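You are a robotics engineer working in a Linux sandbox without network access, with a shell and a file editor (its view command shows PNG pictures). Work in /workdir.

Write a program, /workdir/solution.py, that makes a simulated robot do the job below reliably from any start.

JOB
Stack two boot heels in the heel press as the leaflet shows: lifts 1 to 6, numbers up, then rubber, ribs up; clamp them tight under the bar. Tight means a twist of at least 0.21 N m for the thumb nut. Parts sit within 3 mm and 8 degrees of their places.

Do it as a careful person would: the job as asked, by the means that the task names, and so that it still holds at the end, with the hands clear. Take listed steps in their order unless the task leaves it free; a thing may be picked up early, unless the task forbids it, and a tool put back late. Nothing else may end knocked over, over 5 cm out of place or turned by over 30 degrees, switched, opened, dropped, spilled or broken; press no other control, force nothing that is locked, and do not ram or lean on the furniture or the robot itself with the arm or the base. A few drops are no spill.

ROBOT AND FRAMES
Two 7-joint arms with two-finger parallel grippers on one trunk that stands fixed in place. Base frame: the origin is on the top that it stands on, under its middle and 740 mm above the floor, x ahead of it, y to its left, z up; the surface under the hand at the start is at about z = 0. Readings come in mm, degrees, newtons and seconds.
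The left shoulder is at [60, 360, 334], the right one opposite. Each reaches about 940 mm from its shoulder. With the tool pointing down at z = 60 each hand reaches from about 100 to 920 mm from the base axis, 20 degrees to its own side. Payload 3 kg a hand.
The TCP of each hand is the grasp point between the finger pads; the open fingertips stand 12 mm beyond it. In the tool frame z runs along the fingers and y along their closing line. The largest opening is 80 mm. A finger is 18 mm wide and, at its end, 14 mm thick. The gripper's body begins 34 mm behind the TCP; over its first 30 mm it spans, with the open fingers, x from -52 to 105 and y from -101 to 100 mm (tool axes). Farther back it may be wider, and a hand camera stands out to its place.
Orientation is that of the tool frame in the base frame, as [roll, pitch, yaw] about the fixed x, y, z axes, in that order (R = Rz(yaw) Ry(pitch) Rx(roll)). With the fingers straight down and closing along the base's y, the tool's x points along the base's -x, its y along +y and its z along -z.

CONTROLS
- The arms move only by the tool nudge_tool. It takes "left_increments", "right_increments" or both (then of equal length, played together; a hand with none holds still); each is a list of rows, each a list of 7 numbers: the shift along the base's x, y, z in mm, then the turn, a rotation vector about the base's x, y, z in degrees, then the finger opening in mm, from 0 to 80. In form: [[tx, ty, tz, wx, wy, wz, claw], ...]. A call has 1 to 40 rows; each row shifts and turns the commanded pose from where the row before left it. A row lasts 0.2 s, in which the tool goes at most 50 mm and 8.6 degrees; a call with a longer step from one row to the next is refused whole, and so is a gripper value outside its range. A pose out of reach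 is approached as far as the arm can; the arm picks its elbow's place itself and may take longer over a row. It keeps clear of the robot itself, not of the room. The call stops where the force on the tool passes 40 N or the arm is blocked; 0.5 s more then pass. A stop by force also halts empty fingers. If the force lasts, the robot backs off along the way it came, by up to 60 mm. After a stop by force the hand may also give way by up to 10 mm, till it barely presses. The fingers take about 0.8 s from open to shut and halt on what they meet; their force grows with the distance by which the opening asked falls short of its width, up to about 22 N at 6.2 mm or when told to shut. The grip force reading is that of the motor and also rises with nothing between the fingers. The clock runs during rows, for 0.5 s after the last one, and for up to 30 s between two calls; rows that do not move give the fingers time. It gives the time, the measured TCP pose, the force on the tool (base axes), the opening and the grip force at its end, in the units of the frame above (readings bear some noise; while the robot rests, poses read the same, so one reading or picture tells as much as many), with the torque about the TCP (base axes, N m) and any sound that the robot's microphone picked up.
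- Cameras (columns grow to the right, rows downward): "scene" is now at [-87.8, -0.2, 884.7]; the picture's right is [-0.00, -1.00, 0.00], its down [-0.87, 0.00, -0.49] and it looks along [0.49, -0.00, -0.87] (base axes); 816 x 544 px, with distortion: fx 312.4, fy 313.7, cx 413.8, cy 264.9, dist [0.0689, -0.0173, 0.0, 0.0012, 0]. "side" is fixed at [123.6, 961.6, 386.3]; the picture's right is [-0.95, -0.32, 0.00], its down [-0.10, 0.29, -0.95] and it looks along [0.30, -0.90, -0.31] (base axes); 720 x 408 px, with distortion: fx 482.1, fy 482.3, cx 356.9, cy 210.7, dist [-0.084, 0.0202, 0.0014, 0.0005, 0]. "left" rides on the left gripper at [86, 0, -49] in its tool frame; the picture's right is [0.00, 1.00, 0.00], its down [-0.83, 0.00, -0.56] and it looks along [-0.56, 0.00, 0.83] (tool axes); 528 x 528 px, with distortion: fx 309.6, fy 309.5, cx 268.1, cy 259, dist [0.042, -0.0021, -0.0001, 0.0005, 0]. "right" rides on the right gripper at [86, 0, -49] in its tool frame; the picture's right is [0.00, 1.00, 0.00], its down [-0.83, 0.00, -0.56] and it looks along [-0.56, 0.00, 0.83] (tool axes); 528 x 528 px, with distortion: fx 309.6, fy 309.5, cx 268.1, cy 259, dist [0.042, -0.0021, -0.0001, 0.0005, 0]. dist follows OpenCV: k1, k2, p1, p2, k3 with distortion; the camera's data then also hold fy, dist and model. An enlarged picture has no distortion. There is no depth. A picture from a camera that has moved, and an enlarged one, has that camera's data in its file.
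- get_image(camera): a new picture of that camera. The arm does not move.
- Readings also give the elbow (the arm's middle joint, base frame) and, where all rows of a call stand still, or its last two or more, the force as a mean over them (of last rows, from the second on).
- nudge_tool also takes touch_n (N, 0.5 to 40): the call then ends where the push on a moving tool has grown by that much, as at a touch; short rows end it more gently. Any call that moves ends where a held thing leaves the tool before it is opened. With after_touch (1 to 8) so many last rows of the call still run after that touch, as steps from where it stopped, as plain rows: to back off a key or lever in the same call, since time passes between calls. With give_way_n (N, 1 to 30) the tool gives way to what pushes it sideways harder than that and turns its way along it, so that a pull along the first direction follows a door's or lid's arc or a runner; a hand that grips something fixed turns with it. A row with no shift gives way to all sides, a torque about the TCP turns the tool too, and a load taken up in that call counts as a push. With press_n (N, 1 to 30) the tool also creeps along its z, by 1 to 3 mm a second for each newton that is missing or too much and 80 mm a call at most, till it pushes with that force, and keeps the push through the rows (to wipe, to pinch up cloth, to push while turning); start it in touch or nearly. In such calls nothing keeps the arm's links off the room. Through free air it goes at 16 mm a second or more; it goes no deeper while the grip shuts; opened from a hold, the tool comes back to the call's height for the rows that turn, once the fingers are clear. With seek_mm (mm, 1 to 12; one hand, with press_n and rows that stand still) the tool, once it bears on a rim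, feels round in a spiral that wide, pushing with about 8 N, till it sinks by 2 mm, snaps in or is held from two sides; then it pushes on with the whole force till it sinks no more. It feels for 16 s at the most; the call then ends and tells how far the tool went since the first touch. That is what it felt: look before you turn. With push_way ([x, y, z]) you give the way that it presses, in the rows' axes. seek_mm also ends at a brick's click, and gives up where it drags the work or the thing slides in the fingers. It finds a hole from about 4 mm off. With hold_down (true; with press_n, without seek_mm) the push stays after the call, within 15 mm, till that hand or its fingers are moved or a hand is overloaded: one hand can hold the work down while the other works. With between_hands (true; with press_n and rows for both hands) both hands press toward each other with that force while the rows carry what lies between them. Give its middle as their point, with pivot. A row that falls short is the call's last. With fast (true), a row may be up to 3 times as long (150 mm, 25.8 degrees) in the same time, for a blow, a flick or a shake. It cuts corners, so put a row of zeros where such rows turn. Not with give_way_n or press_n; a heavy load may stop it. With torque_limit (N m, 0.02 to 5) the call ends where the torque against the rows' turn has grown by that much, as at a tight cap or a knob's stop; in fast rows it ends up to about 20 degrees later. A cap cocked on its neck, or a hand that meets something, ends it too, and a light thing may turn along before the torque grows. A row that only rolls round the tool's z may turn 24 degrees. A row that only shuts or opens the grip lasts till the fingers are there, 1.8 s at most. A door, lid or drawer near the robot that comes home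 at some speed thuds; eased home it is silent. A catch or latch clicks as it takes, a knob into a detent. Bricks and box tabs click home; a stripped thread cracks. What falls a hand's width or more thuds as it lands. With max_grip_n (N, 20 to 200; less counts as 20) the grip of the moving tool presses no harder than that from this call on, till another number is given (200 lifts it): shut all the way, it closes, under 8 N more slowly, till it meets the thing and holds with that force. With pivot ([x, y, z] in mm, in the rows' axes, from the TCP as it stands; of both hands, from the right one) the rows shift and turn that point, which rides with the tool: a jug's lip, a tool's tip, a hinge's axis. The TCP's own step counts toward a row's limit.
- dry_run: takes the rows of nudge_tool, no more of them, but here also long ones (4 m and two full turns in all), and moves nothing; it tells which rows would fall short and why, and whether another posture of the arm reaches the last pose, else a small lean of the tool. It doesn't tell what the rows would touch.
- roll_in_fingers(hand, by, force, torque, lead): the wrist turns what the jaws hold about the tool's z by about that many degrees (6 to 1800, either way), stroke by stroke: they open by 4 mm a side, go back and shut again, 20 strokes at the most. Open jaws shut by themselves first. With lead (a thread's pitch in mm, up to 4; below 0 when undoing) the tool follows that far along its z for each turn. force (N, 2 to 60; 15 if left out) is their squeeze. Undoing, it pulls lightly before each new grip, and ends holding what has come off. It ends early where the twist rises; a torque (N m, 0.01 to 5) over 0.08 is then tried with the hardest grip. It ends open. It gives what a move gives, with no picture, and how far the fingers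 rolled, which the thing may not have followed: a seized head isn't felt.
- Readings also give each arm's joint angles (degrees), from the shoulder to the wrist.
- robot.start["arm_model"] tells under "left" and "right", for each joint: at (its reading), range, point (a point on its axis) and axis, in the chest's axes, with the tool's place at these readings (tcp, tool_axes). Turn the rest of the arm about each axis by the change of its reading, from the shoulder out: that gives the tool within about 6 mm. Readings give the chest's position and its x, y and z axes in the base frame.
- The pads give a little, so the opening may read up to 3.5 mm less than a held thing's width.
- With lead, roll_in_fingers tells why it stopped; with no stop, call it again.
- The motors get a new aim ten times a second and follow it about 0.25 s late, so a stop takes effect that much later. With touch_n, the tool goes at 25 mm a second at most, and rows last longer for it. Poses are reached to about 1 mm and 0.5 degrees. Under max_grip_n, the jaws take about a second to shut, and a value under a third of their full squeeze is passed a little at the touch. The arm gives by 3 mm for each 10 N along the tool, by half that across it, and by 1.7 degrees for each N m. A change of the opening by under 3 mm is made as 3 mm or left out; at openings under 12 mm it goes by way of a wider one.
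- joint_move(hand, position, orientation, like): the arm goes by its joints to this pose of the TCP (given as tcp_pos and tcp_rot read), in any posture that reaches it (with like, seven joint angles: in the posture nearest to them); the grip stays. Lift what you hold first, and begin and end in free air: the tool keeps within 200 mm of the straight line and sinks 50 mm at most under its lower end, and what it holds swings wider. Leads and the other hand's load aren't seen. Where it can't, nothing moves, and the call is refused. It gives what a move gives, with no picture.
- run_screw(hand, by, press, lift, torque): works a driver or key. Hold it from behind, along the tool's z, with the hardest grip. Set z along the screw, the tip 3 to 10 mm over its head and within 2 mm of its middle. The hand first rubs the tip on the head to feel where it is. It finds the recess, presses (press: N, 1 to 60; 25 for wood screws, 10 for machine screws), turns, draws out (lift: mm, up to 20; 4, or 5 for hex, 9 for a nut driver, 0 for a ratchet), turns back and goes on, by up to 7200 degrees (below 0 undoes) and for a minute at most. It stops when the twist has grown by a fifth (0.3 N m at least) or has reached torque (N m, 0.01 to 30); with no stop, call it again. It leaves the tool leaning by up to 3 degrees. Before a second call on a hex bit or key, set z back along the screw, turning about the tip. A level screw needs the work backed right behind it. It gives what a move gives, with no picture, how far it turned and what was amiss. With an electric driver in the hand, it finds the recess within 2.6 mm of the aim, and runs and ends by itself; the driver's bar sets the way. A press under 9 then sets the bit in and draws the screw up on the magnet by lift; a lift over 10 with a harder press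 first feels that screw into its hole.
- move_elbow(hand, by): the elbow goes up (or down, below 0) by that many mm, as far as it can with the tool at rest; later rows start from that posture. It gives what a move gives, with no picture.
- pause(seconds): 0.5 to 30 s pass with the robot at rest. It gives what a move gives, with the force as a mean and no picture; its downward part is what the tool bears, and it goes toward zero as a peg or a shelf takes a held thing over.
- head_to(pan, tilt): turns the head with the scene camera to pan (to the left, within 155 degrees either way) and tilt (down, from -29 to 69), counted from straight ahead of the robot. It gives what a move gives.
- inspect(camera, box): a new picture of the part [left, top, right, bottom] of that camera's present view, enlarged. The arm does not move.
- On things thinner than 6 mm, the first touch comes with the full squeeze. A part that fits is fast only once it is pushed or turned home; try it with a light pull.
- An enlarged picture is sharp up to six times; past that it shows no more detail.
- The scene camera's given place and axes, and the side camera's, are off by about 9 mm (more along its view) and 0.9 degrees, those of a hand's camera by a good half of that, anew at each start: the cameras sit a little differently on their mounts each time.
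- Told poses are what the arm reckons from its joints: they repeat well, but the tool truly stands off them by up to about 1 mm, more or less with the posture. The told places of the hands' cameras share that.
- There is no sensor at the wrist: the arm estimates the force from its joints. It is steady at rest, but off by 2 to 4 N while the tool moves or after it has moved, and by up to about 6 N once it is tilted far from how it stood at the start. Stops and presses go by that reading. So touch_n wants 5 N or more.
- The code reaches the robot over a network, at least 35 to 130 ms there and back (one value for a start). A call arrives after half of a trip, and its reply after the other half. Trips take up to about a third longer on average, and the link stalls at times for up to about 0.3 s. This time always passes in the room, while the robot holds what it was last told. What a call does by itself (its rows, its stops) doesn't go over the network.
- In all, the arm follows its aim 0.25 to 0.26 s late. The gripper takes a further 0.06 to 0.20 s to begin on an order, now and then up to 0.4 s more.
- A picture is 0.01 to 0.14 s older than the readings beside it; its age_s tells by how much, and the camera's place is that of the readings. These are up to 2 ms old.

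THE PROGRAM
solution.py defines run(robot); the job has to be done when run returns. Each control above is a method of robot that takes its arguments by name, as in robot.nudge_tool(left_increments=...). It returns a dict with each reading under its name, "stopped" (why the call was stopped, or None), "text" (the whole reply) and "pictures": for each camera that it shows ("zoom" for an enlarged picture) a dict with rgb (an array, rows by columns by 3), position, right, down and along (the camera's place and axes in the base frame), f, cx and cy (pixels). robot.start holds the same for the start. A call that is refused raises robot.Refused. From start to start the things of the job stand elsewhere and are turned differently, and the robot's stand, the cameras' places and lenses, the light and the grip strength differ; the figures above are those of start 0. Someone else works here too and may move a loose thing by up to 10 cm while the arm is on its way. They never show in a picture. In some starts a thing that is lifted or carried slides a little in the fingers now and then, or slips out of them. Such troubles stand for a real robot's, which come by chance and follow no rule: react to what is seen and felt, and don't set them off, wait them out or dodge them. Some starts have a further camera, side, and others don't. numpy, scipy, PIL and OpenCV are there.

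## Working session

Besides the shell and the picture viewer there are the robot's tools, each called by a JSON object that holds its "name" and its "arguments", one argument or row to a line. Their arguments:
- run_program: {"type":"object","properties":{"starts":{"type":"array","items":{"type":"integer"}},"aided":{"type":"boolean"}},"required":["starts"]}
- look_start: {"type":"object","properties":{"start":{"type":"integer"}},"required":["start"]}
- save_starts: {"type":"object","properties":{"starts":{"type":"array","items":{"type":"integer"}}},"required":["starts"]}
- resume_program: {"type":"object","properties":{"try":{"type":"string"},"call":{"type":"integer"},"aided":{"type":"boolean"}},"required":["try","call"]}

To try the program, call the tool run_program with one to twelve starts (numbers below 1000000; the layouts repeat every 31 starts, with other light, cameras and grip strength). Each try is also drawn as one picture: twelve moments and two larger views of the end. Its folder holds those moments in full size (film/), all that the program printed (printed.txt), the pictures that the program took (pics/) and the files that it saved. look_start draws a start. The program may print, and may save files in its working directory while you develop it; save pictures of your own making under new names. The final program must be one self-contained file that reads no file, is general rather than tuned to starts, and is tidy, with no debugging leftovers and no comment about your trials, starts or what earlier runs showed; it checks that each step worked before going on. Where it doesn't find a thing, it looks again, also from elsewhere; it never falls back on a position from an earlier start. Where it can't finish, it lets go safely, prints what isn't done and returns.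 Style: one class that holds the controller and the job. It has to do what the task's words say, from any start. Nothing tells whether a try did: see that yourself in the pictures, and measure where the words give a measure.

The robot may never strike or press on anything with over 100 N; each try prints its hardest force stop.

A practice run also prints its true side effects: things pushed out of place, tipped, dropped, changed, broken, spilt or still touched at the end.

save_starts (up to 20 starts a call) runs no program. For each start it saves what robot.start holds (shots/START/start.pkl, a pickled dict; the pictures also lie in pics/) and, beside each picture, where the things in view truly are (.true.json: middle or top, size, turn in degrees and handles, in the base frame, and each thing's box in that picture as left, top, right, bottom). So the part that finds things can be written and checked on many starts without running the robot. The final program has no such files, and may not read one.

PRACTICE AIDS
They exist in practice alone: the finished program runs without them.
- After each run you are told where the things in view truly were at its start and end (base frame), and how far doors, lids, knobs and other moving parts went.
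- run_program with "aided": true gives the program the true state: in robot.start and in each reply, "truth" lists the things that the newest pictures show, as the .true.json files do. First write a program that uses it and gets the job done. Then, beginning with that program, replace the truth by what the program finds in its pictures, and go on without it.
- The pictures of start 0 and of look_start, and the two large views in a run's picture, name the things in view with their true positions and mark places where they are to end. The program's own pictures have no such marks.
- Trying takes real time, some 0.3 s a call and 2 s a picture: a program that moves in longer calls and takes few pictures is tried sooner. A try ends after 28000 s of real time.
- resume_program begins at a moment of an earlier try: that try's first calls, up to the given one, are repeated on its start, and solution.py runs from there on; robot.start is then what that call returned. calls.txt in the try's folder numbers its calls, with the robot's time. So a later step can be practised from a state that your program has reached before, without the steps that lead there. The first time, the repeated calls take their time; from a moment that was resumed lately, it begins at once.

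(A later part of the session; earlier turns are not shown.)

```bash
cd /workdir/runs; cat > /workdir/dev/sl.sh <<'E'
# sl.sh RUN_START from to [width]
awk -F'[][]' -v a=$2 -v b=$3 '$2>=a && $2<=b' /workdir/runs/${1:0:3}_start${1:4}/notes.txt | cut -c1-${4:-190} | sed 's/  */ /g'
E
bash ../dev/sl.sh 034_17 52 135
```

```text
[52] fit#19 lift 2 at [334.3 483.2 0. ] d [-6. 3.6 0. -0. 0. -1.1] seen 0.29 match 0.86 holes 0.15
[52] fit#19 lift 4 at [331.6 483.4 0. ] d [-3.4 3.2 0. -0. 0. -1.1] seen 0.31 match 0.93 holes 0.08
[52] fit#19 lift 6 at [330. 487.2 0. ] d [-1.1 1.9 0. 0. -0. 6.2] seen 0.33 match 0.85 holes 0.00
[52] fit#19 lift 2 at [246.9 515.2 -0. ] d [ 1.4 0.1 -0. -0. 0. -3.6] seen 0.95 match 0.62 holes 1.00
[52] fit#19 lift 4 at [244.3 513.8 -0. ] d [ 0.6 -0.1 -0. -0. -0. -3.3] seen 0.99 match 0.99 holes 1.00
[52] fit#19 lift 6 at [240.3 514.7 -0. ] d [-2.9 -0.1 -0. -0. 0. -3. ] seen 1.00 match 0.53 holes 0.00
[52] fit#19 lift 1 at [139.8 549.8 -0. ] d [ 0.5 -0.2 -0. 0. 0. -2.9] seen 1.00 match 0.92 holes 1.00
[52] fit#19 lift 3 at [137.4 553.6 -0. ] d [-5.4 0.1 -0. -0. -0. 5.1] seen 1.00 match 0.52 holes 0.04
[52] fit#19 lift 5 at [150.3 556.2 -0. ] d [ 0.1 0.3 -0. -0. -0. 1.4] seen 1.00 match 0.36 holes 0.31
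[52] fit#19 lift 1 at [331. 597.4 0. ] d [-2.2 -2.3 0. 0. -0. 5. ] seen 0.48 match 0.39 holes 0.92
[52] fit#19 lift 3 at [333.3 604.4 0. ] d [-3.9 4.2 0. -0. 0. -1.4] seen 0.51 match 0.69 holes 0.08
[52] fit#19 lift 5 at [330.7 602.1 -0. ] d [-3. 1. -0. 0. 0. 8.2] seen 0.55 match 0.60 holes 0.50
[52] plan lift 1 1 [470.72 32.32] left 0.51 0 [400. 52.35] [-16. 16. 89.] [ 0. -0.]
[53] joint l t103 [428.2 538.3 287.1] q [-35 -19 10 145 2 57 26] [ 0. -0. 0. 0. -0. -0. 0.] F [1. 1.5 0.6] w 80.00 
[54] joint l t106 [512.8 38.3 132.6] q [ 26 25 6 113 12 58 32] [-0. 0. 0. -0. -0. 0. 0.] F [ 0.8 1.8 -0.5] w 80.00 
[55] nudge l t108 [487.1 34.4 60.7] q [ 27 31 7 117 13 48 32] F [ 0.2 0.7 -0.4] w 65.00 
[56] fit#20 lift 1 at [467.4 31.1 0.7] d [ 0.7 0.6 0.7 0. -0. -1.4] seen 1.00 match 0.98 holes 1.00
[57] nudge l t109 [474.5 31.7 35.3] q [ 28 33 7 118 14 44 32] F [ 1.1 -0.5 1. ] w 65.00 
[58] nudge l t112 [467.3 30.7 15.7] q [ 28 35 8 119 14 42 32] F [1.4 0.2 1. ] w 65.00 
[59] nudge l t113 [467.4 30.7 15.7] q [ 28 35 8 119 14 42 32] F [1.4 0.1 1.1] w 55.90 
[60] nudge l t116 [511. 37. 135.5] q [ 26 25 6 114 12 58 33] F [ 1.5 0.7 -0.4] w 55.90 
[61] joint l t117 [442.9 52. 132.5] q [ 31 17 4 127 13 54 26] [-1. 0. 1. -0. -0. 0. 0.] F [2.4 1.9 0. ] w 55.90 
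[62] nudge l t119 [410.7 52. 45.2] q [ 32 25 6 131 15 41 25] F [ 1.9 1.6 -0.1] w 55.90 
[63] nudge l t122 [399.6 52.7 15.8] q [ 32 29 7 132 15 36 25] F [ 1.7 1.5 -1.3] w 55.90 
[64] nudge l t123 [399.7 52.8 15.8] q [ 32 29 7 132 15 36 25] F [ 1.8 1.5 -1.1] w 64.90 
[65] nudge l t126 [443.1 52.8 134.6] q [ 30 16 5 127 12 54 27] F [ 2.2 1.2 -0.5] w 64.90 
[66] fit#21 rubber at [339.2 -3. 0. ] d [-0.2 -1. 0. -0. -0. 2.9] seen 1.00 match 0.99 holes 0.96
[66] fit#21 lift 1 at [399.8 52.9 0. ] d [-0.6 -0.2 0. 0. -0. -1.6] seen 1.00 match 0.96 holes 1.00
[66] fit#21 lift 3 at [396.6 55.6 0. ] d [-1.3 0.7 0. 0. -0. -1.1] seen 1.00 match 0.47 holes 0.00
[66] fit#21 lift 5 at [393.6 52.8 0. ] d [-0.5 -0.3 0. -0. -0. -1.4] seen 1.00 match 0.28 holes 1.00
[66] fit#21 lift 2 at [351.5 121. -0. ] d [-0.6 -0.6 -0. 0. -0. -1.2] seen 1.00 match 0.52 holes 0.50
[66] fit#21 lift 4 at [348.3 120.2 -0. ] d [ 0.1 0.3 -0. 0. -0. -1.4] seen 1.00 match 0.88 holes 1.00
[66] fit#21 lift 6 at [345.1 118. 0. ] d [ 4.4 -0.4 0. -0. -0. -1.4] seen 1.00 match 0.49 holes 0.00
[66] fit#21 lift 2 at [465.9 120.6 -0. ] d [-0.3 -0. -0. 0. -0. -1.8] seen 1.00 match 0.52 holes 1.00
[66] fit#21 lift 4 at [462.6 121.9 -0. ] d [-1.4 0.8 -0. -0. 0. -1.3] seen 1.00 match 0.74 holes 0.38
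[66] fit#21 lift 6 at [459.9 120. -0. ] d [ 0.3 -0.1 -0. -0. -0. -1.8] seen 1.00 match 0.95 holes 1.00
[66] plan lift 1 1 [399.76 52.91] right 2.18 0 direct [-24. 24. 88.] [ 0. -0.]
[67] joint l t131 [400.2 684.2 273. ] q [-48 -5 2 133 8 60 -5] [ 3. 0. -3. -0. -0. 0. 0.] F [ 1.6 1.1 -0.6] w 64.90 
[68] joint l t133 [297.9 778.6 340.1] q [-77 -12 17 130 0 62 -20] [ 3. 0. -3. -0. -0. 0. 0.] F [1.1 0.8 0.4] w 64.90 
[69] joint r t138 [ 507.9 -195.2 429. ] q [ 24 -11 -1 116 -6 82 35] [-0. -0. 0. 0. 0. -0. -0.] F [ 1.2 -1.8 -1.1] w 80.00 
[70] joint r t140 [467.5 53.4 132.5] q [ 27 34 15 100 12 70 34] [ 0. 0. -0. -0. 0. 0. -0.] F [-0.6 0.2 -1.5] w 80.00 
[71] nudge r t142 [426. 53.1 60.8] q [ 29 38 15 108 12 59 34] F [ 0.5 1.1 -1. ] w 65.00 
[72] fit#22 lift 1 at [402.1 54. -0.1] d [ 1. 0.4 -0.1 0. -0. -1.7] seen 1.00 match 0.99 holes 1.00
[73] nudge r t143 [413.7 54. 35.9] q [ 29 40 15 109 12 56 34] F [ 1.6 0.8 -1.2] w 65.00 
[74] nudge r t146 [402.1 53.6 16.2] q [ 30 41 16 110 13 53 34] F [ 1.9 0. -1. ] w 65.00 
[75] nudge r t147 [402.2 53.6 16.3] q [ 30 41 16 110 13 53 34] F [ 1.8 0.1 -0.9] w 56.20 
[76] nudge r t150 [471.7 54.5 135.3] q [27 34 15 99 12 71 34] F [ 0.9 -0.4 -2.2] w 27.60 stopped in row 12 (right hand): the held thing left the tool; the commanded pose is now the mea
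[76] TROUBLE the lift 1 slipped out of the fingers
[77] nudge r t151 [471.7 54.5 135.7] q [27 34 15 99 12 71 34] F [ 0.5 -1. -2. ] w 34.30 
[78] joint r t154 [ 481.9 -167. 449.9] q [ 14 -12 8 113 4 88 13] [ 4. 0. -4. 0. -0. -0. 0.] F [ 0.9 0. -1.2] w 34.30 
[79] joint r t157 [ 297.7 -778.3 339.4] q [-77 -12 17 130 -1 62 -20] [ 3. 0. -3. -0. -1. 0. 0.] F [-0.6 -0.1 -0.9] w 34.30 
[80] fit#23 lift 1 at [262.7 -11.1 -0. ] d [ 1.6 0.2 -0. -0. -0. -0.8] seen 1.00 match 0.55 holes 0.27
[80] fit#23 lift 3 at [259.3 -10.4 0. ] d [ 0.5 -0.9 0. -0. -0. -1. ] seen 1.00 match 0.99 holes 1.00
[80] fit#23 lift 5 at [255.6 -8.1 0. ] d [-3.5 0.7 0. 0. -0. -0.8] seen 1.00 match 0.47 holes 0.08
[80] fit#23 rubber at [ 26.1 -12.4 0. ] d [ 0.7 0.3 0. -0. -0. -3.4] seen 0.84 match 0.28 holes 0.35
[80] fit#23 rubber at [342.4 -1.7 -0. ] d [-0.2 0.4 -0. -0. 0. 2.9] seen 1.00 match 0.99 holes 1.00
[80] fit#23 lift 2 at [225.2 104.2 -0. ] d [ 0.2 1.2 -0. -0. -0. -4.1] seen 1.00 match 0.97 holes 1.00
[80] fit#23 lift 4 at [222.1 100.4 -0. ] d [ 2. 0.3 -0. 0. 0. 3.7] seen 1.00 match 0.53 holes 0.00
[80] fit#23 lift 6 at [219. 98.1 0. ] d [-1.8 0.8 0. 0. 0. 3.7] seen 1.00 match 0.48 holes 0.00
[80] fit#23 lift 2 at [354.5 121.4 -0. ] d [-1.1 0.4 -0. 0. -0. -1.6] seen 0.82 match 0.45 holes 0.92
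[80] fit#23 lift 4 at [351.4 121.4 -0. ] d [ 1. -0.5 -0. -0. -0. -1.3] seen 0.98 match 0.94 holes 1.00
[80] fit#23 lift 6 at [348.2 120.3 0. ] d [ 2. 0.4 0. -0. 0. -1.2] seen 1.00 match 0.44 holes 0.50
[81] fit#24 lift 2 at [225.1 104.1 -0. ] d [ 0.3 1.1 -0. -0. -0. -4.1] seen 1.00 match 0.97 holes 1.00
[81] fit#24 lift 4 at [222.1 101.9 0. ] d [0.5 0.1 0. 0. 0. 3.7] seen 1.00 match 0.45 holes 0.00
[81] fit#24 lift 6 at [235.7 105.4 0. ] d [-1. 0.3 0. -0. 0. 2.5] seen 1.00 match 0.43 holes 0.08
[81] fit#24 lift 2 at [354.2 120.8 -0. ] d [-0.5 0.2 -0. -0. -0. -1.9] seen 1.00 match 0.37 holes 1.00
[81] fit#24 lift 4 at [351.3 121.2 -0. ] d [ 1.2 -0.6 -0. -0. -0. -1.2] seen 1.00 match 0.97 holes 1.00
[81] fit#24 lift 6 at [348. 119.5 -0. ] d [ 2.8 0.3 -0. -0. 0. -1.3] seen 1.00 match 0.38 holes 0.12
[81] fit#24 lift 2 at [341.2 479.9 0. ] d [-3.5 1.4 0. 0. -0. 1.5] seen 0.27 match 0.89 holes 0.00
[81] fit#24 lift 4 at [337.2 477.3 0. ] d [-3.4 -2.2 0. -0. -0. -5.4] seen 0.30 match 0.78 holes 0.00
[81] fit#24 lift 6 at [339.1 474.6 0. ] d [-2.3 -0.9 0. 0. -0. 1. ] seen 0.33 match 0.78 holes 0.00
[82] fit#25 lift 2 at [340.3 479.9 0. ] d [-1.5 0.3 0. -0. -0. 1. ] seen 0.48 match 0.81 holes 0.00
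[82] fit#25 lift 4 at [343.4 478.8 0. ] d [-0.3 -0.7 0. -0. 0. 0.1] seen 0.49 match 0.69 holes 0.00
[82] fit#25 lift 6 at [345.3 476.9 0. ] d [-0.5 -0.8 0. 0. 0. 3.1] seen 0.53 match 0.65 holes 0.20
[83] fit#26 lift 1 at [262.3 -10.2 -0. ] d [ 0.6 0.1 -0. -0. 0. -0.7] seen 1.00 match 0.50 holes 0.81
[83] fit#26 lift 3 at [259.2 -10.4 0. ] d [ 0.5 -1. 0. 0. -0. -0.9] seen 1.00 match 0.99 holes 1.00
[83] fit#26 lift 5 at [255.5 -8.3 0. ] d [-3.4 0.6 0. 0. -0. -0.7] seen 1.00 match 0.51 holes 0.00
[83] fit#26 rubber at [342.3 -1.7 -0. ] d [-0.1 0.3 -0. -0. 0. 3. ] seen 1.00 match 0.99 holes 1.00
[83] fit#26 lift 1 at [516.8 19.7 0. ] d [ 1. -0.4 0. -0. -0. -4.3] seen 1.00 match 0.98 holes 1.00
[83] fit#26 lift 3 at [513.2 18.1 -0. ] d [-5.1 -0.4 -0. -0. -0. 4.1] seen 1.00 match 0.49 holes 0.00
[83] fit#26 lift 5 at [505.6 17.1 -0. ] d [-0.5 0.6 -0. -0. -0. -2.3] seen 1.00 match 0.47 holes 0.00
[83] fit#26 lift 2 at [223.1 102.2 -0. ] d [-3. -2.1 -0. -0. 0. 3.1] seen 1.00 match 0.56 holes 0.04
[83] fit#26 lift 4 at [220.6 103. 0. ] d [-0.5 -0.7 0. -0. 0. 3.1] seen 1.00 match 0.35 holes 0.46
[83] fit#26 lift 6 at [218.9 98.3 0. ] d [-2. 0.7 0. -0. 0. 3.6] seen 1.00 match 0.48 holes 0.12
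[83] fit#26 lift 2 at [223.1 102.2 -0. ] d [-3. -2.1 -0. -0. 0. 3.1] seen 1.00 match 0.56 holes 0.04
[83] fit#26 lift 4 at [220.6 103. 0. ] d [-0.5 -0.7 0. -0. 0. 3.1] seen 1.00 match 0.35 holes 0.46
[83] fit#26 lift 6 at [218.9 98.3 0. ] d [-2. 0.7 0. -0. 0. 3.6] seen 1.00 match 0.48 holes 0.12
[83] fit#26 lift 2 at [352.4 120.2 -0. ] d [ 0.3 -1.6 -0. -0. -0. -7.2] seen 1.00 match 0.49 holes 0.35
[83] fit#26 lift 4 at [351.3 121.3 -0. ] d [ 1.2 -0.6 -0. -0. -0. -1.4] seen 1.00 match 0.96 holes 1.00
[83] fit#26 lift 6 at [348.1 119.9 0. ] d [ 2.5 0.3 0. -0. 0. -1.1] seen 1.00 match 0.46 holes 0.15
[83] fit#26 lift 2 at [459.9 121.8 -0. ] d [-1.5 0.2 -0. -0. -0. -1. ] seen 1.00 match 0.52 holes 0.00
[83] fit#26 lift 4 at [465.9 119.7 -0. ] d [ 2.6 -0.5 -0. -0. -0. -2. ] seen 1.00 match 0.57 holes 0.15
[83] fit#26 lift 6 at [462.7 121.3 -0. ] d [ 1.1 0.5 -0. 0. 0. -1.6] seen 1.00 match 0.98 holes 1.00
[83] fit#26 lift 1 at [483.6 229.4 0. ] d [-3.3 0.8 0. -0. 0. -0.3] seen 1.00 match 0.40 holes 0.00
[83] fit#26 lift 3 at [488.6 227.5 -0. ] d [-1.3 0.2 -0. -0. -0. 3.8] seen 1.00 match 0.52 holes 0.77
[83] fit#26 lift 5 at [486.1 229.2 -0. ] d [ 1.1 0.4 -0. -0. -0. -3.6] seen 1.00 match 0.99 holes 1.00
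[84] fit#27 lift 2 at [354.4 121.6 0. ] d [-1.3 0.3 0. 0. 0. -1.2] seen 1.00 match 0.41 holes 0.77
[84] fit#27 lift 4 at [351.3 121.1 -0. ] d [ 1.3 -0.6 -0. -0. -0. -1.3] seen 1.00 match 0.99 holes 1.00
[84] fit#27 lift 6 at [348. 119. 0.] d [ 3.3 0.4 0. 0. -0. -1.3] seen 1.00 match 0.44 holes 0.04
[84] fit#27 lift 2 at [460.2 122. -0. ] d [-1.6 0.5 -0. -0. -0. -2.2] seen 1.00 match 0.54 holes 0.00
[84] fit#27 lift 4 at [465.9 119.7 -0. ] d [ 2.6 -0.6 -0. -0. 0. -1.7] seen 1.00 match 0.58 holes 0.23
[84] fit#27 lift 6 at [462.7 121.2 -0. ] d [ 1.3 0.5 -0. 0. 0. -1.6] seen 1.00 match 0.96 holes 1.00
[84] fit#27 lift 1 at [484.2 228.9 0. ] d [-3. 1.5 0. -0. 0. -2. ] seen 1.00 match 0.36 holes 0.00
[84] fit#27 lift 3 at [484.7 227. -0. ] d [-0.8 0.5 -0. -0. -0. -3.4] seen 1.00 match 0.62 holes 0.23
[84] fit#27 lift 5 at [486.1 229.1 -0. ] d [ 1.2 0.5 -0. 0. -0. -3.7] seen 1.00 match 0.97 holes 0.92
[84] fit#27 nut at [507.5 293.4 -0. ] d [-0.5 1.1 -0. -0. 0. 0.3] seen 1.00 match 1.00 holes 1.00
[84] fit#27 nut at [441.4 314.2 -0. ] d [-0.6 -0.2 -0. 0. -0. 0. ] seen 1.00 match 0.98 holes 1.00
[84] fit#27 rubber at [500.3 357.6 -0. ] d [-1.2 0.4 -0. -0. -0. 2.6] seen 1.00 match 0.99 holes 1.00
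[84] fit#27 lift 2 at [446.7 458.4 0. ] d [-4.6 1.7 0. -0. -0. 0.6] seen 1.00 match 0.47 holes 0.00
[84] fit#27 lift 4 at [450.9 454.9 -0. ] d [ 1.7 -0.7 -0. 0. 0. 0.2] seen 1.00 match 0.62 holes 0.19
[84] fit#27 lift 6 at [448.4 457.2 0. ] d [ 1. 0.7 0. 0. 0. -0.7] seen 1.00 match 0.94 holes 1.00
[84] fit#27 lift 2 at [340.2 480.1 0. ] d [-1.7 0.3 0. -0. -0. 1.5] seen 0.48 match 0.83 holes 0.00
[84] fit#27 lift 4 at [343.1 478.9 -0. ] d [-0.4 -0.9 -0. -0. -0. 0.5] seen 0.48 match 0.66 holes 0.00
[84] fit#27 lift 6 at [345.1 476.5 -0. ] d [-0. -0.9 -0. 0. -0. 2. ] seen 0.53 match 0.70 holes 0.10
[85] fit#28 lift 2 at [447.3 458.5 0. ] d [-4.8 2.2 0. -0. -0. 1.8] seen 1.00 match 0.40 holes 0.00
[85] fit#28 lift 4 at [450.7 454.2 -0. ] d [ 1.9 1.2 -0. 0. -0. -0.7] seen 1.00 match 0.57 holes 0.04
[85] fit#28 lift 6 at [448.3 457.2 -0. ] d [ 1.1 0.6 -0. -0. 0. -0.8] seen 1.00 match 0.95 holes 1.00
[85] fit#28 lift 2 at [340.5 480. 0. ] d [-1.7 -1.4 0. 0. 0. 1.2] seen 0.48 match 0.81 holes 0.00
[85] fit#28 lift 4 at [344.9 479.5 0. ] d [-1.2 0.8 0. 0. 0. 3. ] seen 0.49 match 0.73 holes 0.00
[85] fit#28 lift 6 at [347.2 477.7 0. ] d [-1.2 -0.9 0. 0. 0. 6.4] seen 0.56 match 0.64 holes 0.08
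[85] fit#28 lift 1 at [431.8 557.1 -0. ] d [-0.2 -2.3 -0. -0. -0. 3.5] seen 1.00 match 0.72 holes 0.08
[85] fit#28 lift 3 at [432.6 559.4 -0. ] d [-1.2 0.4 -0. -0. -0. 3.2] seen 1.00 match 0.99 holes 1.00
[85] fit#28 lift 5 at [428.1 559.4 0. ] d [ 0.2 -0.9 0. 0. -0. -3.1] seen 1.00 match 0.43 holes 0.15
[86] plan lift 1 1 [516.83 19.73] right 1.37 0 [400. 52.35] [-8. 8. 90.] [ 0. -0.]
[87] joint r t180 [ 554.2 -140. 425.1] q [ 22 -8 4 116 -6 66 -23] [-2. 0. 2. 0. 1. -0. -0.] F [ 0.7 -1.3 0.1] w 34.30 
[88] joint r t182 [523.8 39.1 134. ] q [ 41 30 1 106 -7 54 -23] [-0. 0. 1. 0. -1. -0. 1.] F [-0.9 0.2 -0.2] w 34.30 
[89] nudge r t184 [519.6 27. 59.5] q [ 40 36 1 108 -8 45 -23] F [ 0.6 0. -0.7] w 65.30 
[90] fit#30 lift 1 at [517.3 15.8 0.4] d [-2.2 0.3 0.4 0. -0. 2.1] seen 1.00 match 0.25 holes 0.04
[90] TROUBLE the lift 1 is no longer where it lay
[91] nudge r t186 [524.5 39.5 135.3] q [ 40 30 2 106 -7 54 -23] F [ 0.2 -1. -0.7] w 65.30 
[92] joint r t189 [ 452.3 -145.5 340.3] q [ 19 -18 8 137 6 61 -19] [ 0. 0. -0. -0. 0. -0. -0.] F [ 0.2 0.2 -0.2] w 65.30 
[93] joint r t193 [ 297.6 -778.5 339.9] q [-78 -12 18 130 0 62 -20] [ 2. 0. -2. -0. -0. 0. 0.] F [ 1.2 -0.3 -0.9] w 65.30 
[94] fit#31 lift 1 at [262.6 -10.9 -0. ] d [ 1.4 0.1 -0. -0. -0. -1. ] seen 1.00 match 0.52 holes 0.35
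[94] fit#31 lift 3 at [259.3 -10.4 0. ] d [ 0.5 -0.9 0. 0. -0. -1. ] seen 1.00 match 0.99 holes 1.00
[94] fit#31 lift 5 at [255.5 -8.1 0. ] d [-3.5 0.7 0. 0. -0. -0.7] seen 1.00 match 0.49 holes 0.04
[94] fit#31 rubber at [ 26.9 -11.8 0. ] d [-0.1 0.9 0. 0. -0. -3. ] seen 0.84 match 0.31 holes 0.23
[94] fit#31 rubber at [342.4 -1.7 -0. ] d [-0.2 0.3 -0. -0. 0. 3. ] seen 1.00 match 0.99 holes 1.00
[94] fit#31 lift 2 at [225.2 104.3 -0. ] d [ 0.1 1.2 -0. -0. -0. -4.2] seen 1.00 match 0.96 holes 1.00
[94] fit#31 lift 4 at [222.1 100.4 -0. ] d [ 1.9 0.3 -0. -0. 0. 3.7] seen 1.00 match 0.51 holes 0.00
[94] fit#31 lift 6 at [219. 98.1 0. ] d [-1.8 0.8 0. -0. 0. 3.6] seen 1.00 match 0.47 holes 0.00
[94] fit#31 lift 2 at [354.5 121.6 0. ] d [-1.3 0.3 0. 0. 0. -1.3] seen 0.82 match 0.53 holes 0.81
[94] fit#31 lift 4 at [351.4 121.4 -0. ] d [ 1. -0.5 -0. -0. -0. -1.3] seen 0.98 match 0.89 holes 1.00
[94] fit#31 lift 6 at [348.2 120.2 0. ] d [ 2.2 0.4 0. -0. 0. -1.3] seen 1.00 match 0.44 holes 0.35
[95] fit#32 lift 2 at [225.1 104.1 -0. ] d [ 0.3 1.1 -0. -0. -0. -4.1] seen 1.00 match 0.98 holes 1.00
[95] fit#32 lift 4 at [222. 100.7 0. ] d [1.7 0.2 0. 0. 0. 3.6] seen 1.00 match 0.49 holes 0.00
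[95] fit#32 lift 6 at [235.7 105.4 0. ] d [-1. 0.3 0. -0. -0. 5. ] seen 1.00 match 0.44 holes 0.12
[95] fit#32 lift 2 at [353.8 118.3 -0. ] d [ 2.1 0. -0. -0. 0. -1.6] seen 1.00 match 0.66 holes 0.00
[95] fit#32 lift 4 at [351.3 121.2 -0. ] d [ 1.2 -0.6 -0. -0. -0. -1.3] seen 1.00 match 0.97 holes 1.00
[95] fit#32 lift 6 at [348. 119.2 -0. ] d [ 3.1 0.3 -0. 0. -0. -1.3] seen 1.00 match 0.43 holes 0.08
< truncated lines 151-170 >
[97] fit#34 lift 4 at [351.3 121.3 -0. ] d [ 1.2 -0.6 -0. -0. -0. -1.4] seen 1.00 match 0.96 holes 1.00
[97] fit#34 lift 6 at [348.1 119.9 0. ] d [ 2.4 0.4 0. 0. 0. -1.2] seen 1.00 match 0.47 holes 0.15
[97] fit#34 lift 2 at [468.6 122.9 -0. ] d [-0.4 0.6 -0. -0. 0. -1.4] seen 1.00 match 0.44 holes 0.88
[97] fit#34 lift 4 at [463.3 122. -0. ] d [-0.1 -2.7 -0. -0. -0. 6.8] seen 1.00 match 0.70 holes 0.38
[97] fit#34 lift 6 at [462.7 121.3 -0. ] d [ 1.1 0.5 -0. 0. 0. -1.6] seen 1.00 match 0.96 holes 1.00
[97] fit#34 lift 1 at [483.6 229.6 0. ] d [-3.5 0.8 0. -0. 0. 0. ] seen 1.00 match 0.40 holes 0.04
[97] fit#34 lift 3 at [486.2 226.7 -0. ] d [ 0.3 -1.8 -0. -0. -0. -2.3] seen 1.00 match 0.44 holes 0.38
[97] fit#34 lift 5 at [486.1 229.2 -0. ] d [ 1.1 0.4 -0. -0. -0. -3.7] seen 1.00 match 0.99 holes 1.00
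[98] fit#35 lift 2 at [354.4 121.2 0. ] d [-0.9 0.3 0. -0. -0. -1.4] seen 1.00 match 0.42 holes 0.88
[98] fit#35 lift 4 at [351.3 121.1 -0. ] d [ 1.3 -0.6 -0. -0. -0. -1.3] seen 1.00 match 0.99 holes 1.00
[98] fit#35 lift 6 at [348. 118.9 0. ] d [ 3.5 0.4 0. 0. -0. -1.3] seen 1.00 match 0.48 holes 0.00
[98] fit#35 lift 2 at [460.1 122.1 -0. ] d [-1.7 0.4 -0. -0. -0. -1.1] seen 1.00 match 0.52 holes 0.00
[98] fit#35 lift 4 at [461.9 119.1 -0. ] d [ 2.5 -4.6 -0. -0. 0. -1.5] seen 1.00 match 0.74 holes 0.15
[98] fit#35 lift 6 at [462.7 121.2 -0. ] d [ 1.3 0.5 -0. 0. 0. -1.6] seen 1.00 match 0.96 holes 1.00
[98] fit#35 lift 1 at [484. 230. 0.] d [-4. 1.1 0. -0. -0. -2.9] seen 1.00 match 0.48 holes 0.08
[98] fit#35 lift 3 at [484.7 226.9 -0. ] d [-0.7 0.5 -0. -0. -0. -3.1] seen 1.00 match 0.69 holes 0.15
[98] fit#35 lift 5 at [486.1 229.1 -0. ] d [ 1.2 0.5 -0. 0. -0. -3.7] seen 1.00 match 0.97 holes 0.92
[98] fit#35 nut at [507.5 293.4 -0. ] d [-0.5 1.1 -0. -0. -0. 0.2] seen 1.00 match 1.00 holes 1.00
[98] fit#35 nut at [441.4 314.2 -0. ] d [-0.6 -0.2 -0. 0. -0. 0.1] seen 1.00 match 0.98 holes 1.00
[98] fit#35 rubber at [500.4 357.6 -0. ] d [-1.2 0.4 -0. -0. -0. 2.6] seen 1.00 match 0.99 holes 1.00
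[98] fit#35 lift 2 at [447.4 458.2 0. ] d [-4.5 2.3 0. -0. -0. 0.7] seen 1.00 match 0.41 holes 0.00
[98] fit#35 lift 4 at [450.9 454.6 -0. ] d [ 1.9 -0.7 -0. 0. 0. 0. ] seen 1.00 match 0.66 holes 0.04
[98] fit#35 lift 6 at [448.4 457.2 0. ] d [ 1. 0.7 0. 0. 0. -0.7] seen 1.00 match 0.94 holes 1.00
[98] fit#35 lift 2 at [341. 480.2 0. ] d [-1.9 -0.9 0. 0. -0. 2.7] seen 0.49 match 0.82 holes 0.00
[98] fit#35 lift 4 at [344. 479.2 0. ] d [-0.9 -0.1 0. 0. 0. 2.2] seen 0.49 match 0.71 holes 0.00
[98] fit#35 lift 6 at [345.8 476.7 -0. ] d [-0.3 -0.2 -0. -0. -0. 2.9] seen 0.53 match 0.67 holes 0.09
[99] fit#36 lift 2 at [446.7 458.5 0. ] d [-4.7 1.6 0. -0. -0. 2.1] seen 1.00 match 0.42 holes 0.00
[99] fit#36 lift 4 at [451.2 456.7 -0. ] d [-0.6 1.1 -0. -0. 0. -0.9] seen 1.00 match 0.59 holes 1.00
[99] fit#36 lift 6 at [448.3 457.2 -0. ] d [ 1.1 0.6 -0. 0. 0. -0.8] seen 1.00 match 0.95 holes 1.00
[99] fit#36 lift 2 at [340.3 480. 0. ] d [-1.7 -1.7 0. -0. 0. 1.1] seen 0.48 match 0.77 holes 0.00
[99] fit#36 lift 4 at [345. 479.5 0. ] d [-1.3 0.9 0. 0. 0. 3.4] seen 0.51 match 0.67 holes 0.00
[99] fit#36 lift 6 at [345.3 476.5 -0. ] d [ 0.1 -2.7 -0. 0. 0. 2.3] seen 0.53 match 0.67 holes 0.10
[99] fit#36 lift 1 at [431.9 557.2 -0. ] d [-0.3 -2.3 -0. -0. -0. 3.5] seen 1.00 match 0.63 holes 0.08
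[99] fit#36 lift 3 at [432.6 559.4 -0. ] d [-1.2 0.4 -0. -0. -0. 3.2] seen 1.00 match 0.98 holes 1.00
[99] fit#36 lift 5 at [429.3 557.3 -0. ] d [ 3.1 -0.4 -0. -0. -0. -4.8] seen 1.00 match 0.52 holes 0.00
[100] plan lift 1 1 [468.66 50.44] right 1.56 0 [400. 52.35] [-8. 8. 90.] [ 0. -0.]
[101] joint r t215 [ 567.6 -288.6 454.7] q [ -3 -13 9 117 4 70 -17] [-1. -0. 0. -0. 0. 0. -0.] F [ 0.1 -1.8 -0.1] w 65.30 
[102] joint r t217 [476.2 70.2 134.3] q [ 46 28 1 108 -6 53 -17] [-1. 0. 1. -0. -1. 0. 1.] F [-0.3 -1.4 -0.4] w 65.30 
[103] nudge r t219 [471.7 57.6 59.2] q [ 45 35 1 111 -6 44 -17] F [-0.6 -0.5 0.8] w 65.30 
[104] fit#38 lift 1 at [467. 49.8 0.2] d [ 0.7 0.8 0.2 -0. -0. -1.5] seen 1.00 match 1.00 holes 1.00
[105] nudge r t220 [468.5 52.7 34.4] q [ 45 37 1 111 -7 41 -16] F [ 0.4 -0.8 -0.8] w 65.30 
[106] nudge r t222 [467. 49.1 14.6] q [ 45 39 1 111 -7 39 -16] F [ 0.4 0.2 -0.8] w 65.30 
[107] nudge r t224 [467. 49.2 14.7] q [ 45 39 1 111 -7 39 -16] F [ 0.5 0.2 -0.7] w 56.00 
[108] nudge r t227 [475.3 69.7 135.4] q [ 44 28 3 109 -6 53 -17] F [-0.7 -0.2 -1.4] w 56.00 
[109] joint r t229 [421.4 51.6 134.3] q [ 41 20 6 122 8 45 41] [-1. 0. 1. 0. -0. -0. -0.] F [ 0.9 -0.5 -0.7] w 56.00 
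[110] nudge r t231 [405.2 52.2 44.5] q [ 42 30 7 124 8 33 41] F [0.1 1.9 0.2] w 56.00 
[111] nudge r t234 [399.9 51.5 14.7] q [ 42 34 7 123 8 30 41] F [ 0.4 -0.6 -0.7] w 56.00 
[112] nudge r t235 [399.8 51.5 14.6] q [ 42 34 7 123 8 30 41] F [ 0.6 -0.7 -1.1] w 65.00 
[113] nudge r t238 [420.5 52.2 134.4] q [ 41 20 7 122 7 45 41] F [ 0.6 -0.5 -1.9] w 65.00 
[114] fit#39 rubber at [341.1 -1.8 0. ] d [-0.4 1. 0. -0. -0. 2.6] seen 1.00 match 0.97 holes 1.00
[114] fit#39 lift 1 at [400. 52.1 0. ] d [ 0.3 -0. 0. 0. 0. -2.1] seen 1.00 match 0.97 holes 0.96
[114] fit#39 lift 3 at [404.6 52. 0. ] d [ 0.6 -0.3 0. 0. -0. 2.4] seen 1.00 match 0.53 holes 0.23
[114] fit#39 lift 5 at [393.8 57.1 -0. ] d [-4.7 -0. -0. 0. 0. -2.2] seen 1.00 match 0.45 holes 0.15
[114] fit#39 lift 2 at [353.4 121.4 -0. ] d [-1. -0.7 -0. 0. -0. -1.3] seen 1.00 match 0.50 holes 0.85
[114] fit#39 lift 4 at [350.4 121.1 -0. ] d [-0.8 0.3 -0. -0. -0. -1.5] seen 1.00 match 0.92 holes 1.00
[114] fit#39 lift 6 at [347.2 118.8 0. ] d [ 3.6 -0.5 0. -0. 0. -1.7] seen 1.00 match 0.53 holes 0.00
[114] fit#39 lift 2 at [467.7 121.8 -0. ] d [ 0.5 -0.4 -0. 0. -0. -1.6] seen 1.00 match 0.47 holes 1.00
[114] fit#39 lift 4 at [464.2 123.5 -0. ] d [-1.1 0.4 -0. -0. -0. -1.5] seen 1.00 match 0.64 holes 0.00
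[114] fit#39 lift 6 at [461.7 120.6 -0. ] d [-0.3 -0.3 -0. -0. -0. -1.9] seen 1.00 match 0.96 holes 1.00
[114] plan lift 1 1 [400.01 52.08] right 6.58 0 direct [-24. 24. 88.] [ 0. -0.]
[115] joint r t242 [467.4 51.6 132.9] q [ 29 34 12 100 13 70 34] [ 0. 0. -0. -0. 0. 0. 0.] F [0. 0.1 0.1] w 65.00 
[116] nudge r t244 [426.1 51.8 61.6] q [ 31 37 13 108 14 59 33] F [ 1.6 0.8 -0.7] w 65.00 
[117] fit#40 lift 1 at [400.7 52.6 0.1] d [-0.5 0.7 0.1 0. -0. 0.1] seen 1.00 match 0.99 holes 1.00
[118] nudge r t246 [411.9 52.5 36.1] q [ 31 39 13 110 14 55 33] F [1.5 1.2 0.2] w 65.00 
[119] nudge r t248 [400.7 52. 16.6] q [ 32 40 14 111 14 53 33] F [ 1.3 0.7 -1.7] w 65.00 
[120] nudge r t250 [400.7 52. 16.7] q [ 32 40 14 111 14 53 33] F [ 1.1 0.8 -1.6] w 56.20 
[121] nudge r t251 [438.2 52.4 80.3] q [ 30 36 13 106 14 62 33] F [ 1.7 0.6 -1.4] w 24.70 stopped in row 6 (right hand): the held thing left the tool; the commanded pose is now 
[121] TROUBLE the lift 1 slipped out of the fingers
[122] nudge r t252 [438.3 52.3 79.9] q [ 30 36 13 106 14 62 33] F [ 1.1 -0.3 -1.6] w 32.10 
[123] nudge r t254 [469.8 52.5 134.8] q [ 29 34 13 100 13 70 34] F [ 0.5 0.8 -1.4] w 32.10 
[124] joint r t257 [580.1 -74.7 455.3] q [ 19 -4 7 111 16 58 37] [ 7. 0. -6. 0. -1. -0. 0.] F [ 0.9 -1.4 0.7] w 32.10 
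[125] joint r t261 [ 471.3 -636.6 323.3] q [-56 -7 20 127 8 63 -12] [ 6. 0. -6. 0. -1. -0. 1.] F [-0.5 -0.5 -0.4] w 32.10 
[126] joint r t262 [ 297.9 -777.6 340. ] q [-78 -12 18 130 0 62 -20] [ 2. 0. -2. 0. -0. -0. 0.] F [ 1. -0.2 0.4] w 32.10 
[127] fit#41 lift 1 at [262.6 -11.1 -0. ] d [ 1.6 0.1 -0. -0. -0. -0.9] seen 1.00 match 0.53 holes 0.23
[127] fit#41 lift 3 at [259.2 -10.4 0. ] d [ 1.1 0.9 0. 0. -0. -1. ] seen 1.00 match 0.99 holes 1.00
[127] fit#41 lift 5 at [255.5 -8.1 0. ] d [-3.5 0.6 0. 0. -0. -0.5] seen 1.00 match 0.48 holes 0.04
[127] fit#41 rubber at [ 28.4 -11.2 0. ] d [ 0.4 0.5 0. -0. -0. -0.1] seen 0.91 match 0.39 holes 0.31
[127] fit#41 rubber at [342.3 -1.7 -0. ] d [-0. 0.3 -0. -0. 0. 2.9] seen 1.00 match 0.97 holes 1.00
[127] fit#41 lift 2 at [225.1 104.3 -0. ] d [ 0.1 1.1 -0. -0. -0. -4.2] seen 1.00 match 0.97 holes 1.00
[127] fit#41 lift 4 at [222. 100.4 0. ] d [1.9 0.2 0. 0. 0. 3.6] seen 1.00 match 0.49 holes 0.00
[127] fit#41 lift 6 at [218.9 98.8 0. ] d [-2.5 0.7 0. 0. -0. 3.7] seen 1.00 match 0.53 holes 0.08
[127] fit#41 lift 2 at [354.3 121.1 0. ] d [-0.8 0.2 0. -0. -0. -1.9] seen 0.82 match 0.53 holes 1.00
[127] fit#41 lift 4 at [351.3 121.3 -0. ] d [ 1.1 -0.6 -0. -0. -0. -1.3] seen 0.97 match 0.94 holes 1.00
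[127] fit#41 lift 6 at [348.1 120.1 0. ] d [ 2.3 0.3 0. 0. 0. -1.3] seen 1.00 match 0.43 holes 0.27
[128] fit#42 lift 2 at [225.1 104.1 -0. ] d [ 0.3 1.1 -0. -0. -0. -4.1] seen 1.00 match 0.96 holes 1.00
[128] fit#42 lift 4 at [221.9 100.7 -0. ] d [ 1.6 0.1 -0. -0. -0. 3.4] seen 1.00 match 0.46 holes 0.00
[128] fit#42 lift 6 at [235.9 104.9 -0. ] d [-0.5 0.2 -0. -0. 0. 1.7] seen 1.00 match 0.43 holes 0.08
[128] fit#42 lift 2 at [353.8 118.4 -0. ] d [ 2. 0. -0. -0. 0. -1.4] seen 1.00 match 0.65 holes 0.00
[128] fit#42 lift 4 at [351.3 121.3 -0. ] d [ 1.2 -0.6 -0. -0. -0. -1.2] seen 1.00 match 0.97 holes 1.00
[128] fit#42 lift 6 at [348. 119.7 0. ] d [ 2.6 0.3 0. 0. 0. -1.3] seen 1.00 match 0.43 holes 0.15
[128] fit#42 lift 2 at [341.3 479.9 0. ] d [-3.5 1.4 0. 0. -0. 1.7] seen 0.27 match 0.89 holes 0.00
[128] fit#42 lift 4 at [342.2 477.3 0. ] d [-2.6 2.7 0. 0. -0. -6.3] seen 0.29 match 0.96 holes 0.00
[128] fit#42 lift 6 at [338.6 474.6 0. ] d [-2.3 -1.3 0. 0. -0. 1.2] seen 0.33 match 0.78 holes 0.00
[129] fit#43 lift 2 at [340.8 479.9 0. ] d [-1.6 0.8 0. -0. -0. 0.4] seen 0.49 match 0.82 holes 0.00
[129] fit#43 lift 4 at [343.7 479. 0. ] d [-0.6 -0.3 0. -0. 0. 0.9] seen 0.49 match 0.76 holes 0.00
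[129] fit#43 lift 6 at [346. 476.8 -0. ] d [-0.2 -2.1 -0. 0. 0. 3.1] seen 0.53 match 0.67 holes 0.09
[130] fit#44 lift 1 at [262.7 -11.3 -0. ] d [ 1.8 0.1 -0. 0. -0. -1.3] seen 1.00 match 0.58 holes 0.27
[130] fit#44 lift 3 at [259.2 -10.4 0. ] d [ 0.5 -1. 0. 0. -0. -0.9] seen 1.00 match 0.99 holes 1.00
[130] fit#44 lift 5 at [255.5 -8.3 0. ] d [-1.5 -0.1 0. 0. -0. -0.7] seen 1.00 match 0.51 holes 0.00
[130] fit#44 rubber at [342.3 -1.7 -0. ] d [-0.1 0.3 -0. -0. 0. 3.1] seen 1.00 match 0.99 holes 1.00
[130] fit#44 lift 1 at [434.8 55.8 0. ] d [ 0.7 0.7 0. 0. -0. -2.7] seen 1.00 match 1.00 holes 1.00
[130] fit#44 lift 3 at [431.4 58.2 -0. ] d [-1.9 -0.2 -0. 0. 0. -2.3] seen 1.00 match 0.49 holes 0.00
[130] fit#44 lift 5 at [440.9 59. -0. ] d [-0.6 -1.2 -0. -0. -0. -2.4] seen 1.00 match 0.37 holes 0.04
[130] fit#44 lift 2 at [223. 101.9 0. ] d [-2.8 -1.7 0. -0. 0. 2.5] seen 1.00 match 0.53 holes 0.04
[130] fit#44 lift 4 at [220.5 103. 0. ] d [-0.5 -0.7 0. -0. -0. 3. ] seen 1.00 match 0.36 holes 0.50
[130] fit#44 lift 6 at [219. 98.4 0. ] d [-2.1 0.7 0. -0. -0. 3.6] seen 1.00 match 0.46 holes 0.00
[130] fit#44 lift 2 at [223. 101.9 0. ] d [-2.8 -1.7 0. -0. 0. 2.5] seen 1.00 match 0.53 holes 0.04
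[130] fit#44 lift 4 at [220.5 103. 0. ] d [-0.5 -0.7 0. -0. -0. 3. ] seen 1.00 match 0.36 holes 0.50
[130] fit#44 lift 6 at [219. 98.4 0. ] d [-2.1 0.7 0. -0. -0. 3.6] seen 1.00 match 0.46 holes 0.00
[130] fit#44 lift 2 at [350.6 119.1 -0. ] d [ 1.6 -3.2 -0. -0. -0. -1.1] seen 1.00 match 0.69 holes 0.12
[130] fit#44 lift 4 at [351.3 121.2 -0. ] d [ 1.2 -0.6 -0. -0. -0. -1.3] seen 1.00 match 0.95 holes 1.00
[130] fit#44 lift 6 at [348.1 119.9 0. ] d [ 2.4 0.4 0. 0. 0. -1.3] seen 1.00 match 0.43 holes 0.15
[130] fit#44 lift 2 at [468.5 122.9 -0. ] d [-0.4 0.6 -0. -0. 0. -1.3] seen 1.00 match 0.46 holes 0.85
[130] fit#44 lift 4 at [463.3 121.7 -0. ] d [ 0.2 -2.7 -0. -0. -0. 6.4] seen 1.00 match 0.66 holes 0.27
[130] fit#44 lift 6 at [462.7 121.3 -0. ] d [ 1.1 0.5 -0. -0. 0. -1.6] seen 1.00 match 0.96 holes 1.00
[130] fit#44 lift 1 at [483.7 229.8 0. ] d [-3.8 0.8 0. -0. 0. 1.4] seen 1.00 match 0.39 holes 0.04
[130] fit#44 lift 3 at [485.8 226.7 -0. ] d [ 0.5 -2.2 -0. -0. -0. -3.1] seen 1.00 match 0.46 holes 0.38
[130] fit#44 lift 5 at [486.1 229.2 -0. ] d [ 1.1 0.4 -0. -0. -0. -3.6] seen 1.00 match 0.99 holes 1.00
[131] fit#45 lift 2 at [352.5 120. -0. ] d [ 0.5 -1.5 -0. -0. 0. -7.2] seen 1.00 match 0.50 holes 0.38
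[131] fit#45 lift 4 at [351.3 121.1 -0. ] d [ 1.3 -0.6 -0. -0. -0. -1.3] seen 1.00 match 0.99 holes 1.00
[131] fit#45 lift 6 at [348. 119.1 -0. ] d [ 3.3 0.4 -0. -0. -0. -1.4] seen 1.00 match 0.44 holes 0.04
[131] fit#45 lift 2 at [468.6 122.5 -0. ] d [-0. 0.6 -0. 0. 0. -1.4] seen 1.00 match 0.43 holes 0.92
[131] fit#45 lift 4 at [466. 119.7 -0. ] d [ 2.6 -0.5 -0. -0. 0. -1.2] seen 1.00 match 0.57 holes 0.15
[131] fit#45 lift 6 at [462.7 121.2 -0. ] d [ 1.3 0.5 -0. -0. 0. -1.6] seen 1.00 match 0.96 holes 1.00
[131] fit#45 lift 1 at [484.5 229.3 -0. ] d [-3.4 1.7 -0. -0. 0. -1. ] seen 1.00 match 0.38 holes 0.12
[131] fit#45 lift 3 at [484.6 227. -0. ] d [-0.8 0.4 -0. -0. -0. -3.3] seen 1.00 match 0.69 holes 0.19
[131] fit#45 lift 5 at [486.1 229.1 -0. ] d [ 1.2 0.4 -0. 0. -0. -3.8] seen 1.00 match 0.97 holes 0.92
[131] fit#45 nut at [507.5 293.5 -0. ] d [-0.5 1.1 -0. -0. 0. 0.2] seen 1.00 match 1.00 holes 1.00
[131] fit#45 nut at [441.4 314.1 -0. ] d [-0.6 -0.2 -0. 0. -0. 0.1] seen 1.00 match 0.98 holes 1.00
[131] fit#45 rubber at [500.3 357.6 -0. ] d [-1.2 0.4 -0. -0. -0. 2.5] seen 1.00 match 0.99 holes 1.00
[131] fit#45 lift 2 at [449.2 459. 0. ] d [-5.8 3.9 0. -0. -0. 6. ] seen 1.00 match 0.40 holes 0.08
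[131] fit#45 lift 4 at [450.8 454.5 -0. ] d [ 2.1 -0.7 -0. 0. -0. -0.3] seen 1.00 match 0.65 holes 0.04
[131] fit#45 lift 6 at [448.4 457.2 0. ] d [ 1. 0.7 0. 0. 0. -0.7] seen 1.00 match 0.94 holes 1.00
[131] fit#45 lift 2 at [338.4 483. 0. ] d [-4.8 -0.8 0. -0. -0. 2.4] seen 0.46 match 0.91 holes 0.00
[131] fit#45 lift 4 at [343.4 479.1 0. ] d [-0.6 -0.7 0. -0. -0. 1.4] seen 0.48 match 0.64 holes 0.00
[131] fit#45 lift 6 at [345.6 476.8 -0. ] d [-0.2 -2.4 -0. 0. -0. 3.5] seen 0.53 match 0.60 holes 0.10
[132] fit#46 lift 2 at [447.9 458.1 0. ] d [-4.5 2.9 0. -0. 0. -0.2] seen 1.00 match 0.30 holes 0.00
[132] fit#46 lift 4 at [450.7 454.3 -0. ] d [ 1.9 1.2 -0. 0. -0. -0.6] seen 1.00 match 0.69 holes 0.04
[132] fit#46 lift 6 at [448.3 457.2 -0. ] d [ 1.1 0.6 -0. -0. 0. -0.8] seen 1.00 match 0.95 holes 1.00
[132] fit#46 lift 2 at [340.7 480.1 0. ] d [-1.6 1. 0. -0. -0. -5.8] seen 0.49 match 0.86 holes 0.00
[132] fit#46 lift 4 at [344.1 479.5 0. ] d [-1.2 -0. 0. 0. -0. 3.4] seen 0.49 match 0.73 holes 0.00
[132] fit#46 lift 6 at [345.7 477. 0. ] d [-2.6 -0.6 0. 0. -0. 3.6] seen 0.53 match 0.65 holes 0.08
[132] fit#46 lift 1 at [431.9 557.1 -0. ] d [-0.2 -2.2 -0. -0. -0. 3.4] seen 1.00 match 0.66 holes 0.08
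[132] fit#46 lift 3 at [432.6 559.4 -0. ] d [-1.1 0.4 -0. -0. -0. 3.2] seen 1.00 match 0.99 holes 1.00
[132] fit#46 lift 5 at [428.1 559.3 0. ] d [ 0.3 -1. 0. 0. -0. -3.2] seen 1.00 match 0.42 holes 0.23
[133] plan lift 1 1 [434.77 55.8 ] right 0.15 0 [290. 182.35] [-16. 16. 89.] [ 0. -0.]
[134] joint r t284 [ 467.3 -285.4 545.4] q [-14 -41 19 129 7 68 8] [-1. -0. 1. -0. 0. 0. 0.] F [ 0.3 -1.5 0. ] w 32.10 
[135] joint r t287 [477.1 61.6 132.4] q [ 41 31 2 103 12 63 28] [-0. 0. 1. -0. -0. 0. 0.] F [ 1.1 -0.4 -0.7] w 32.10 
```

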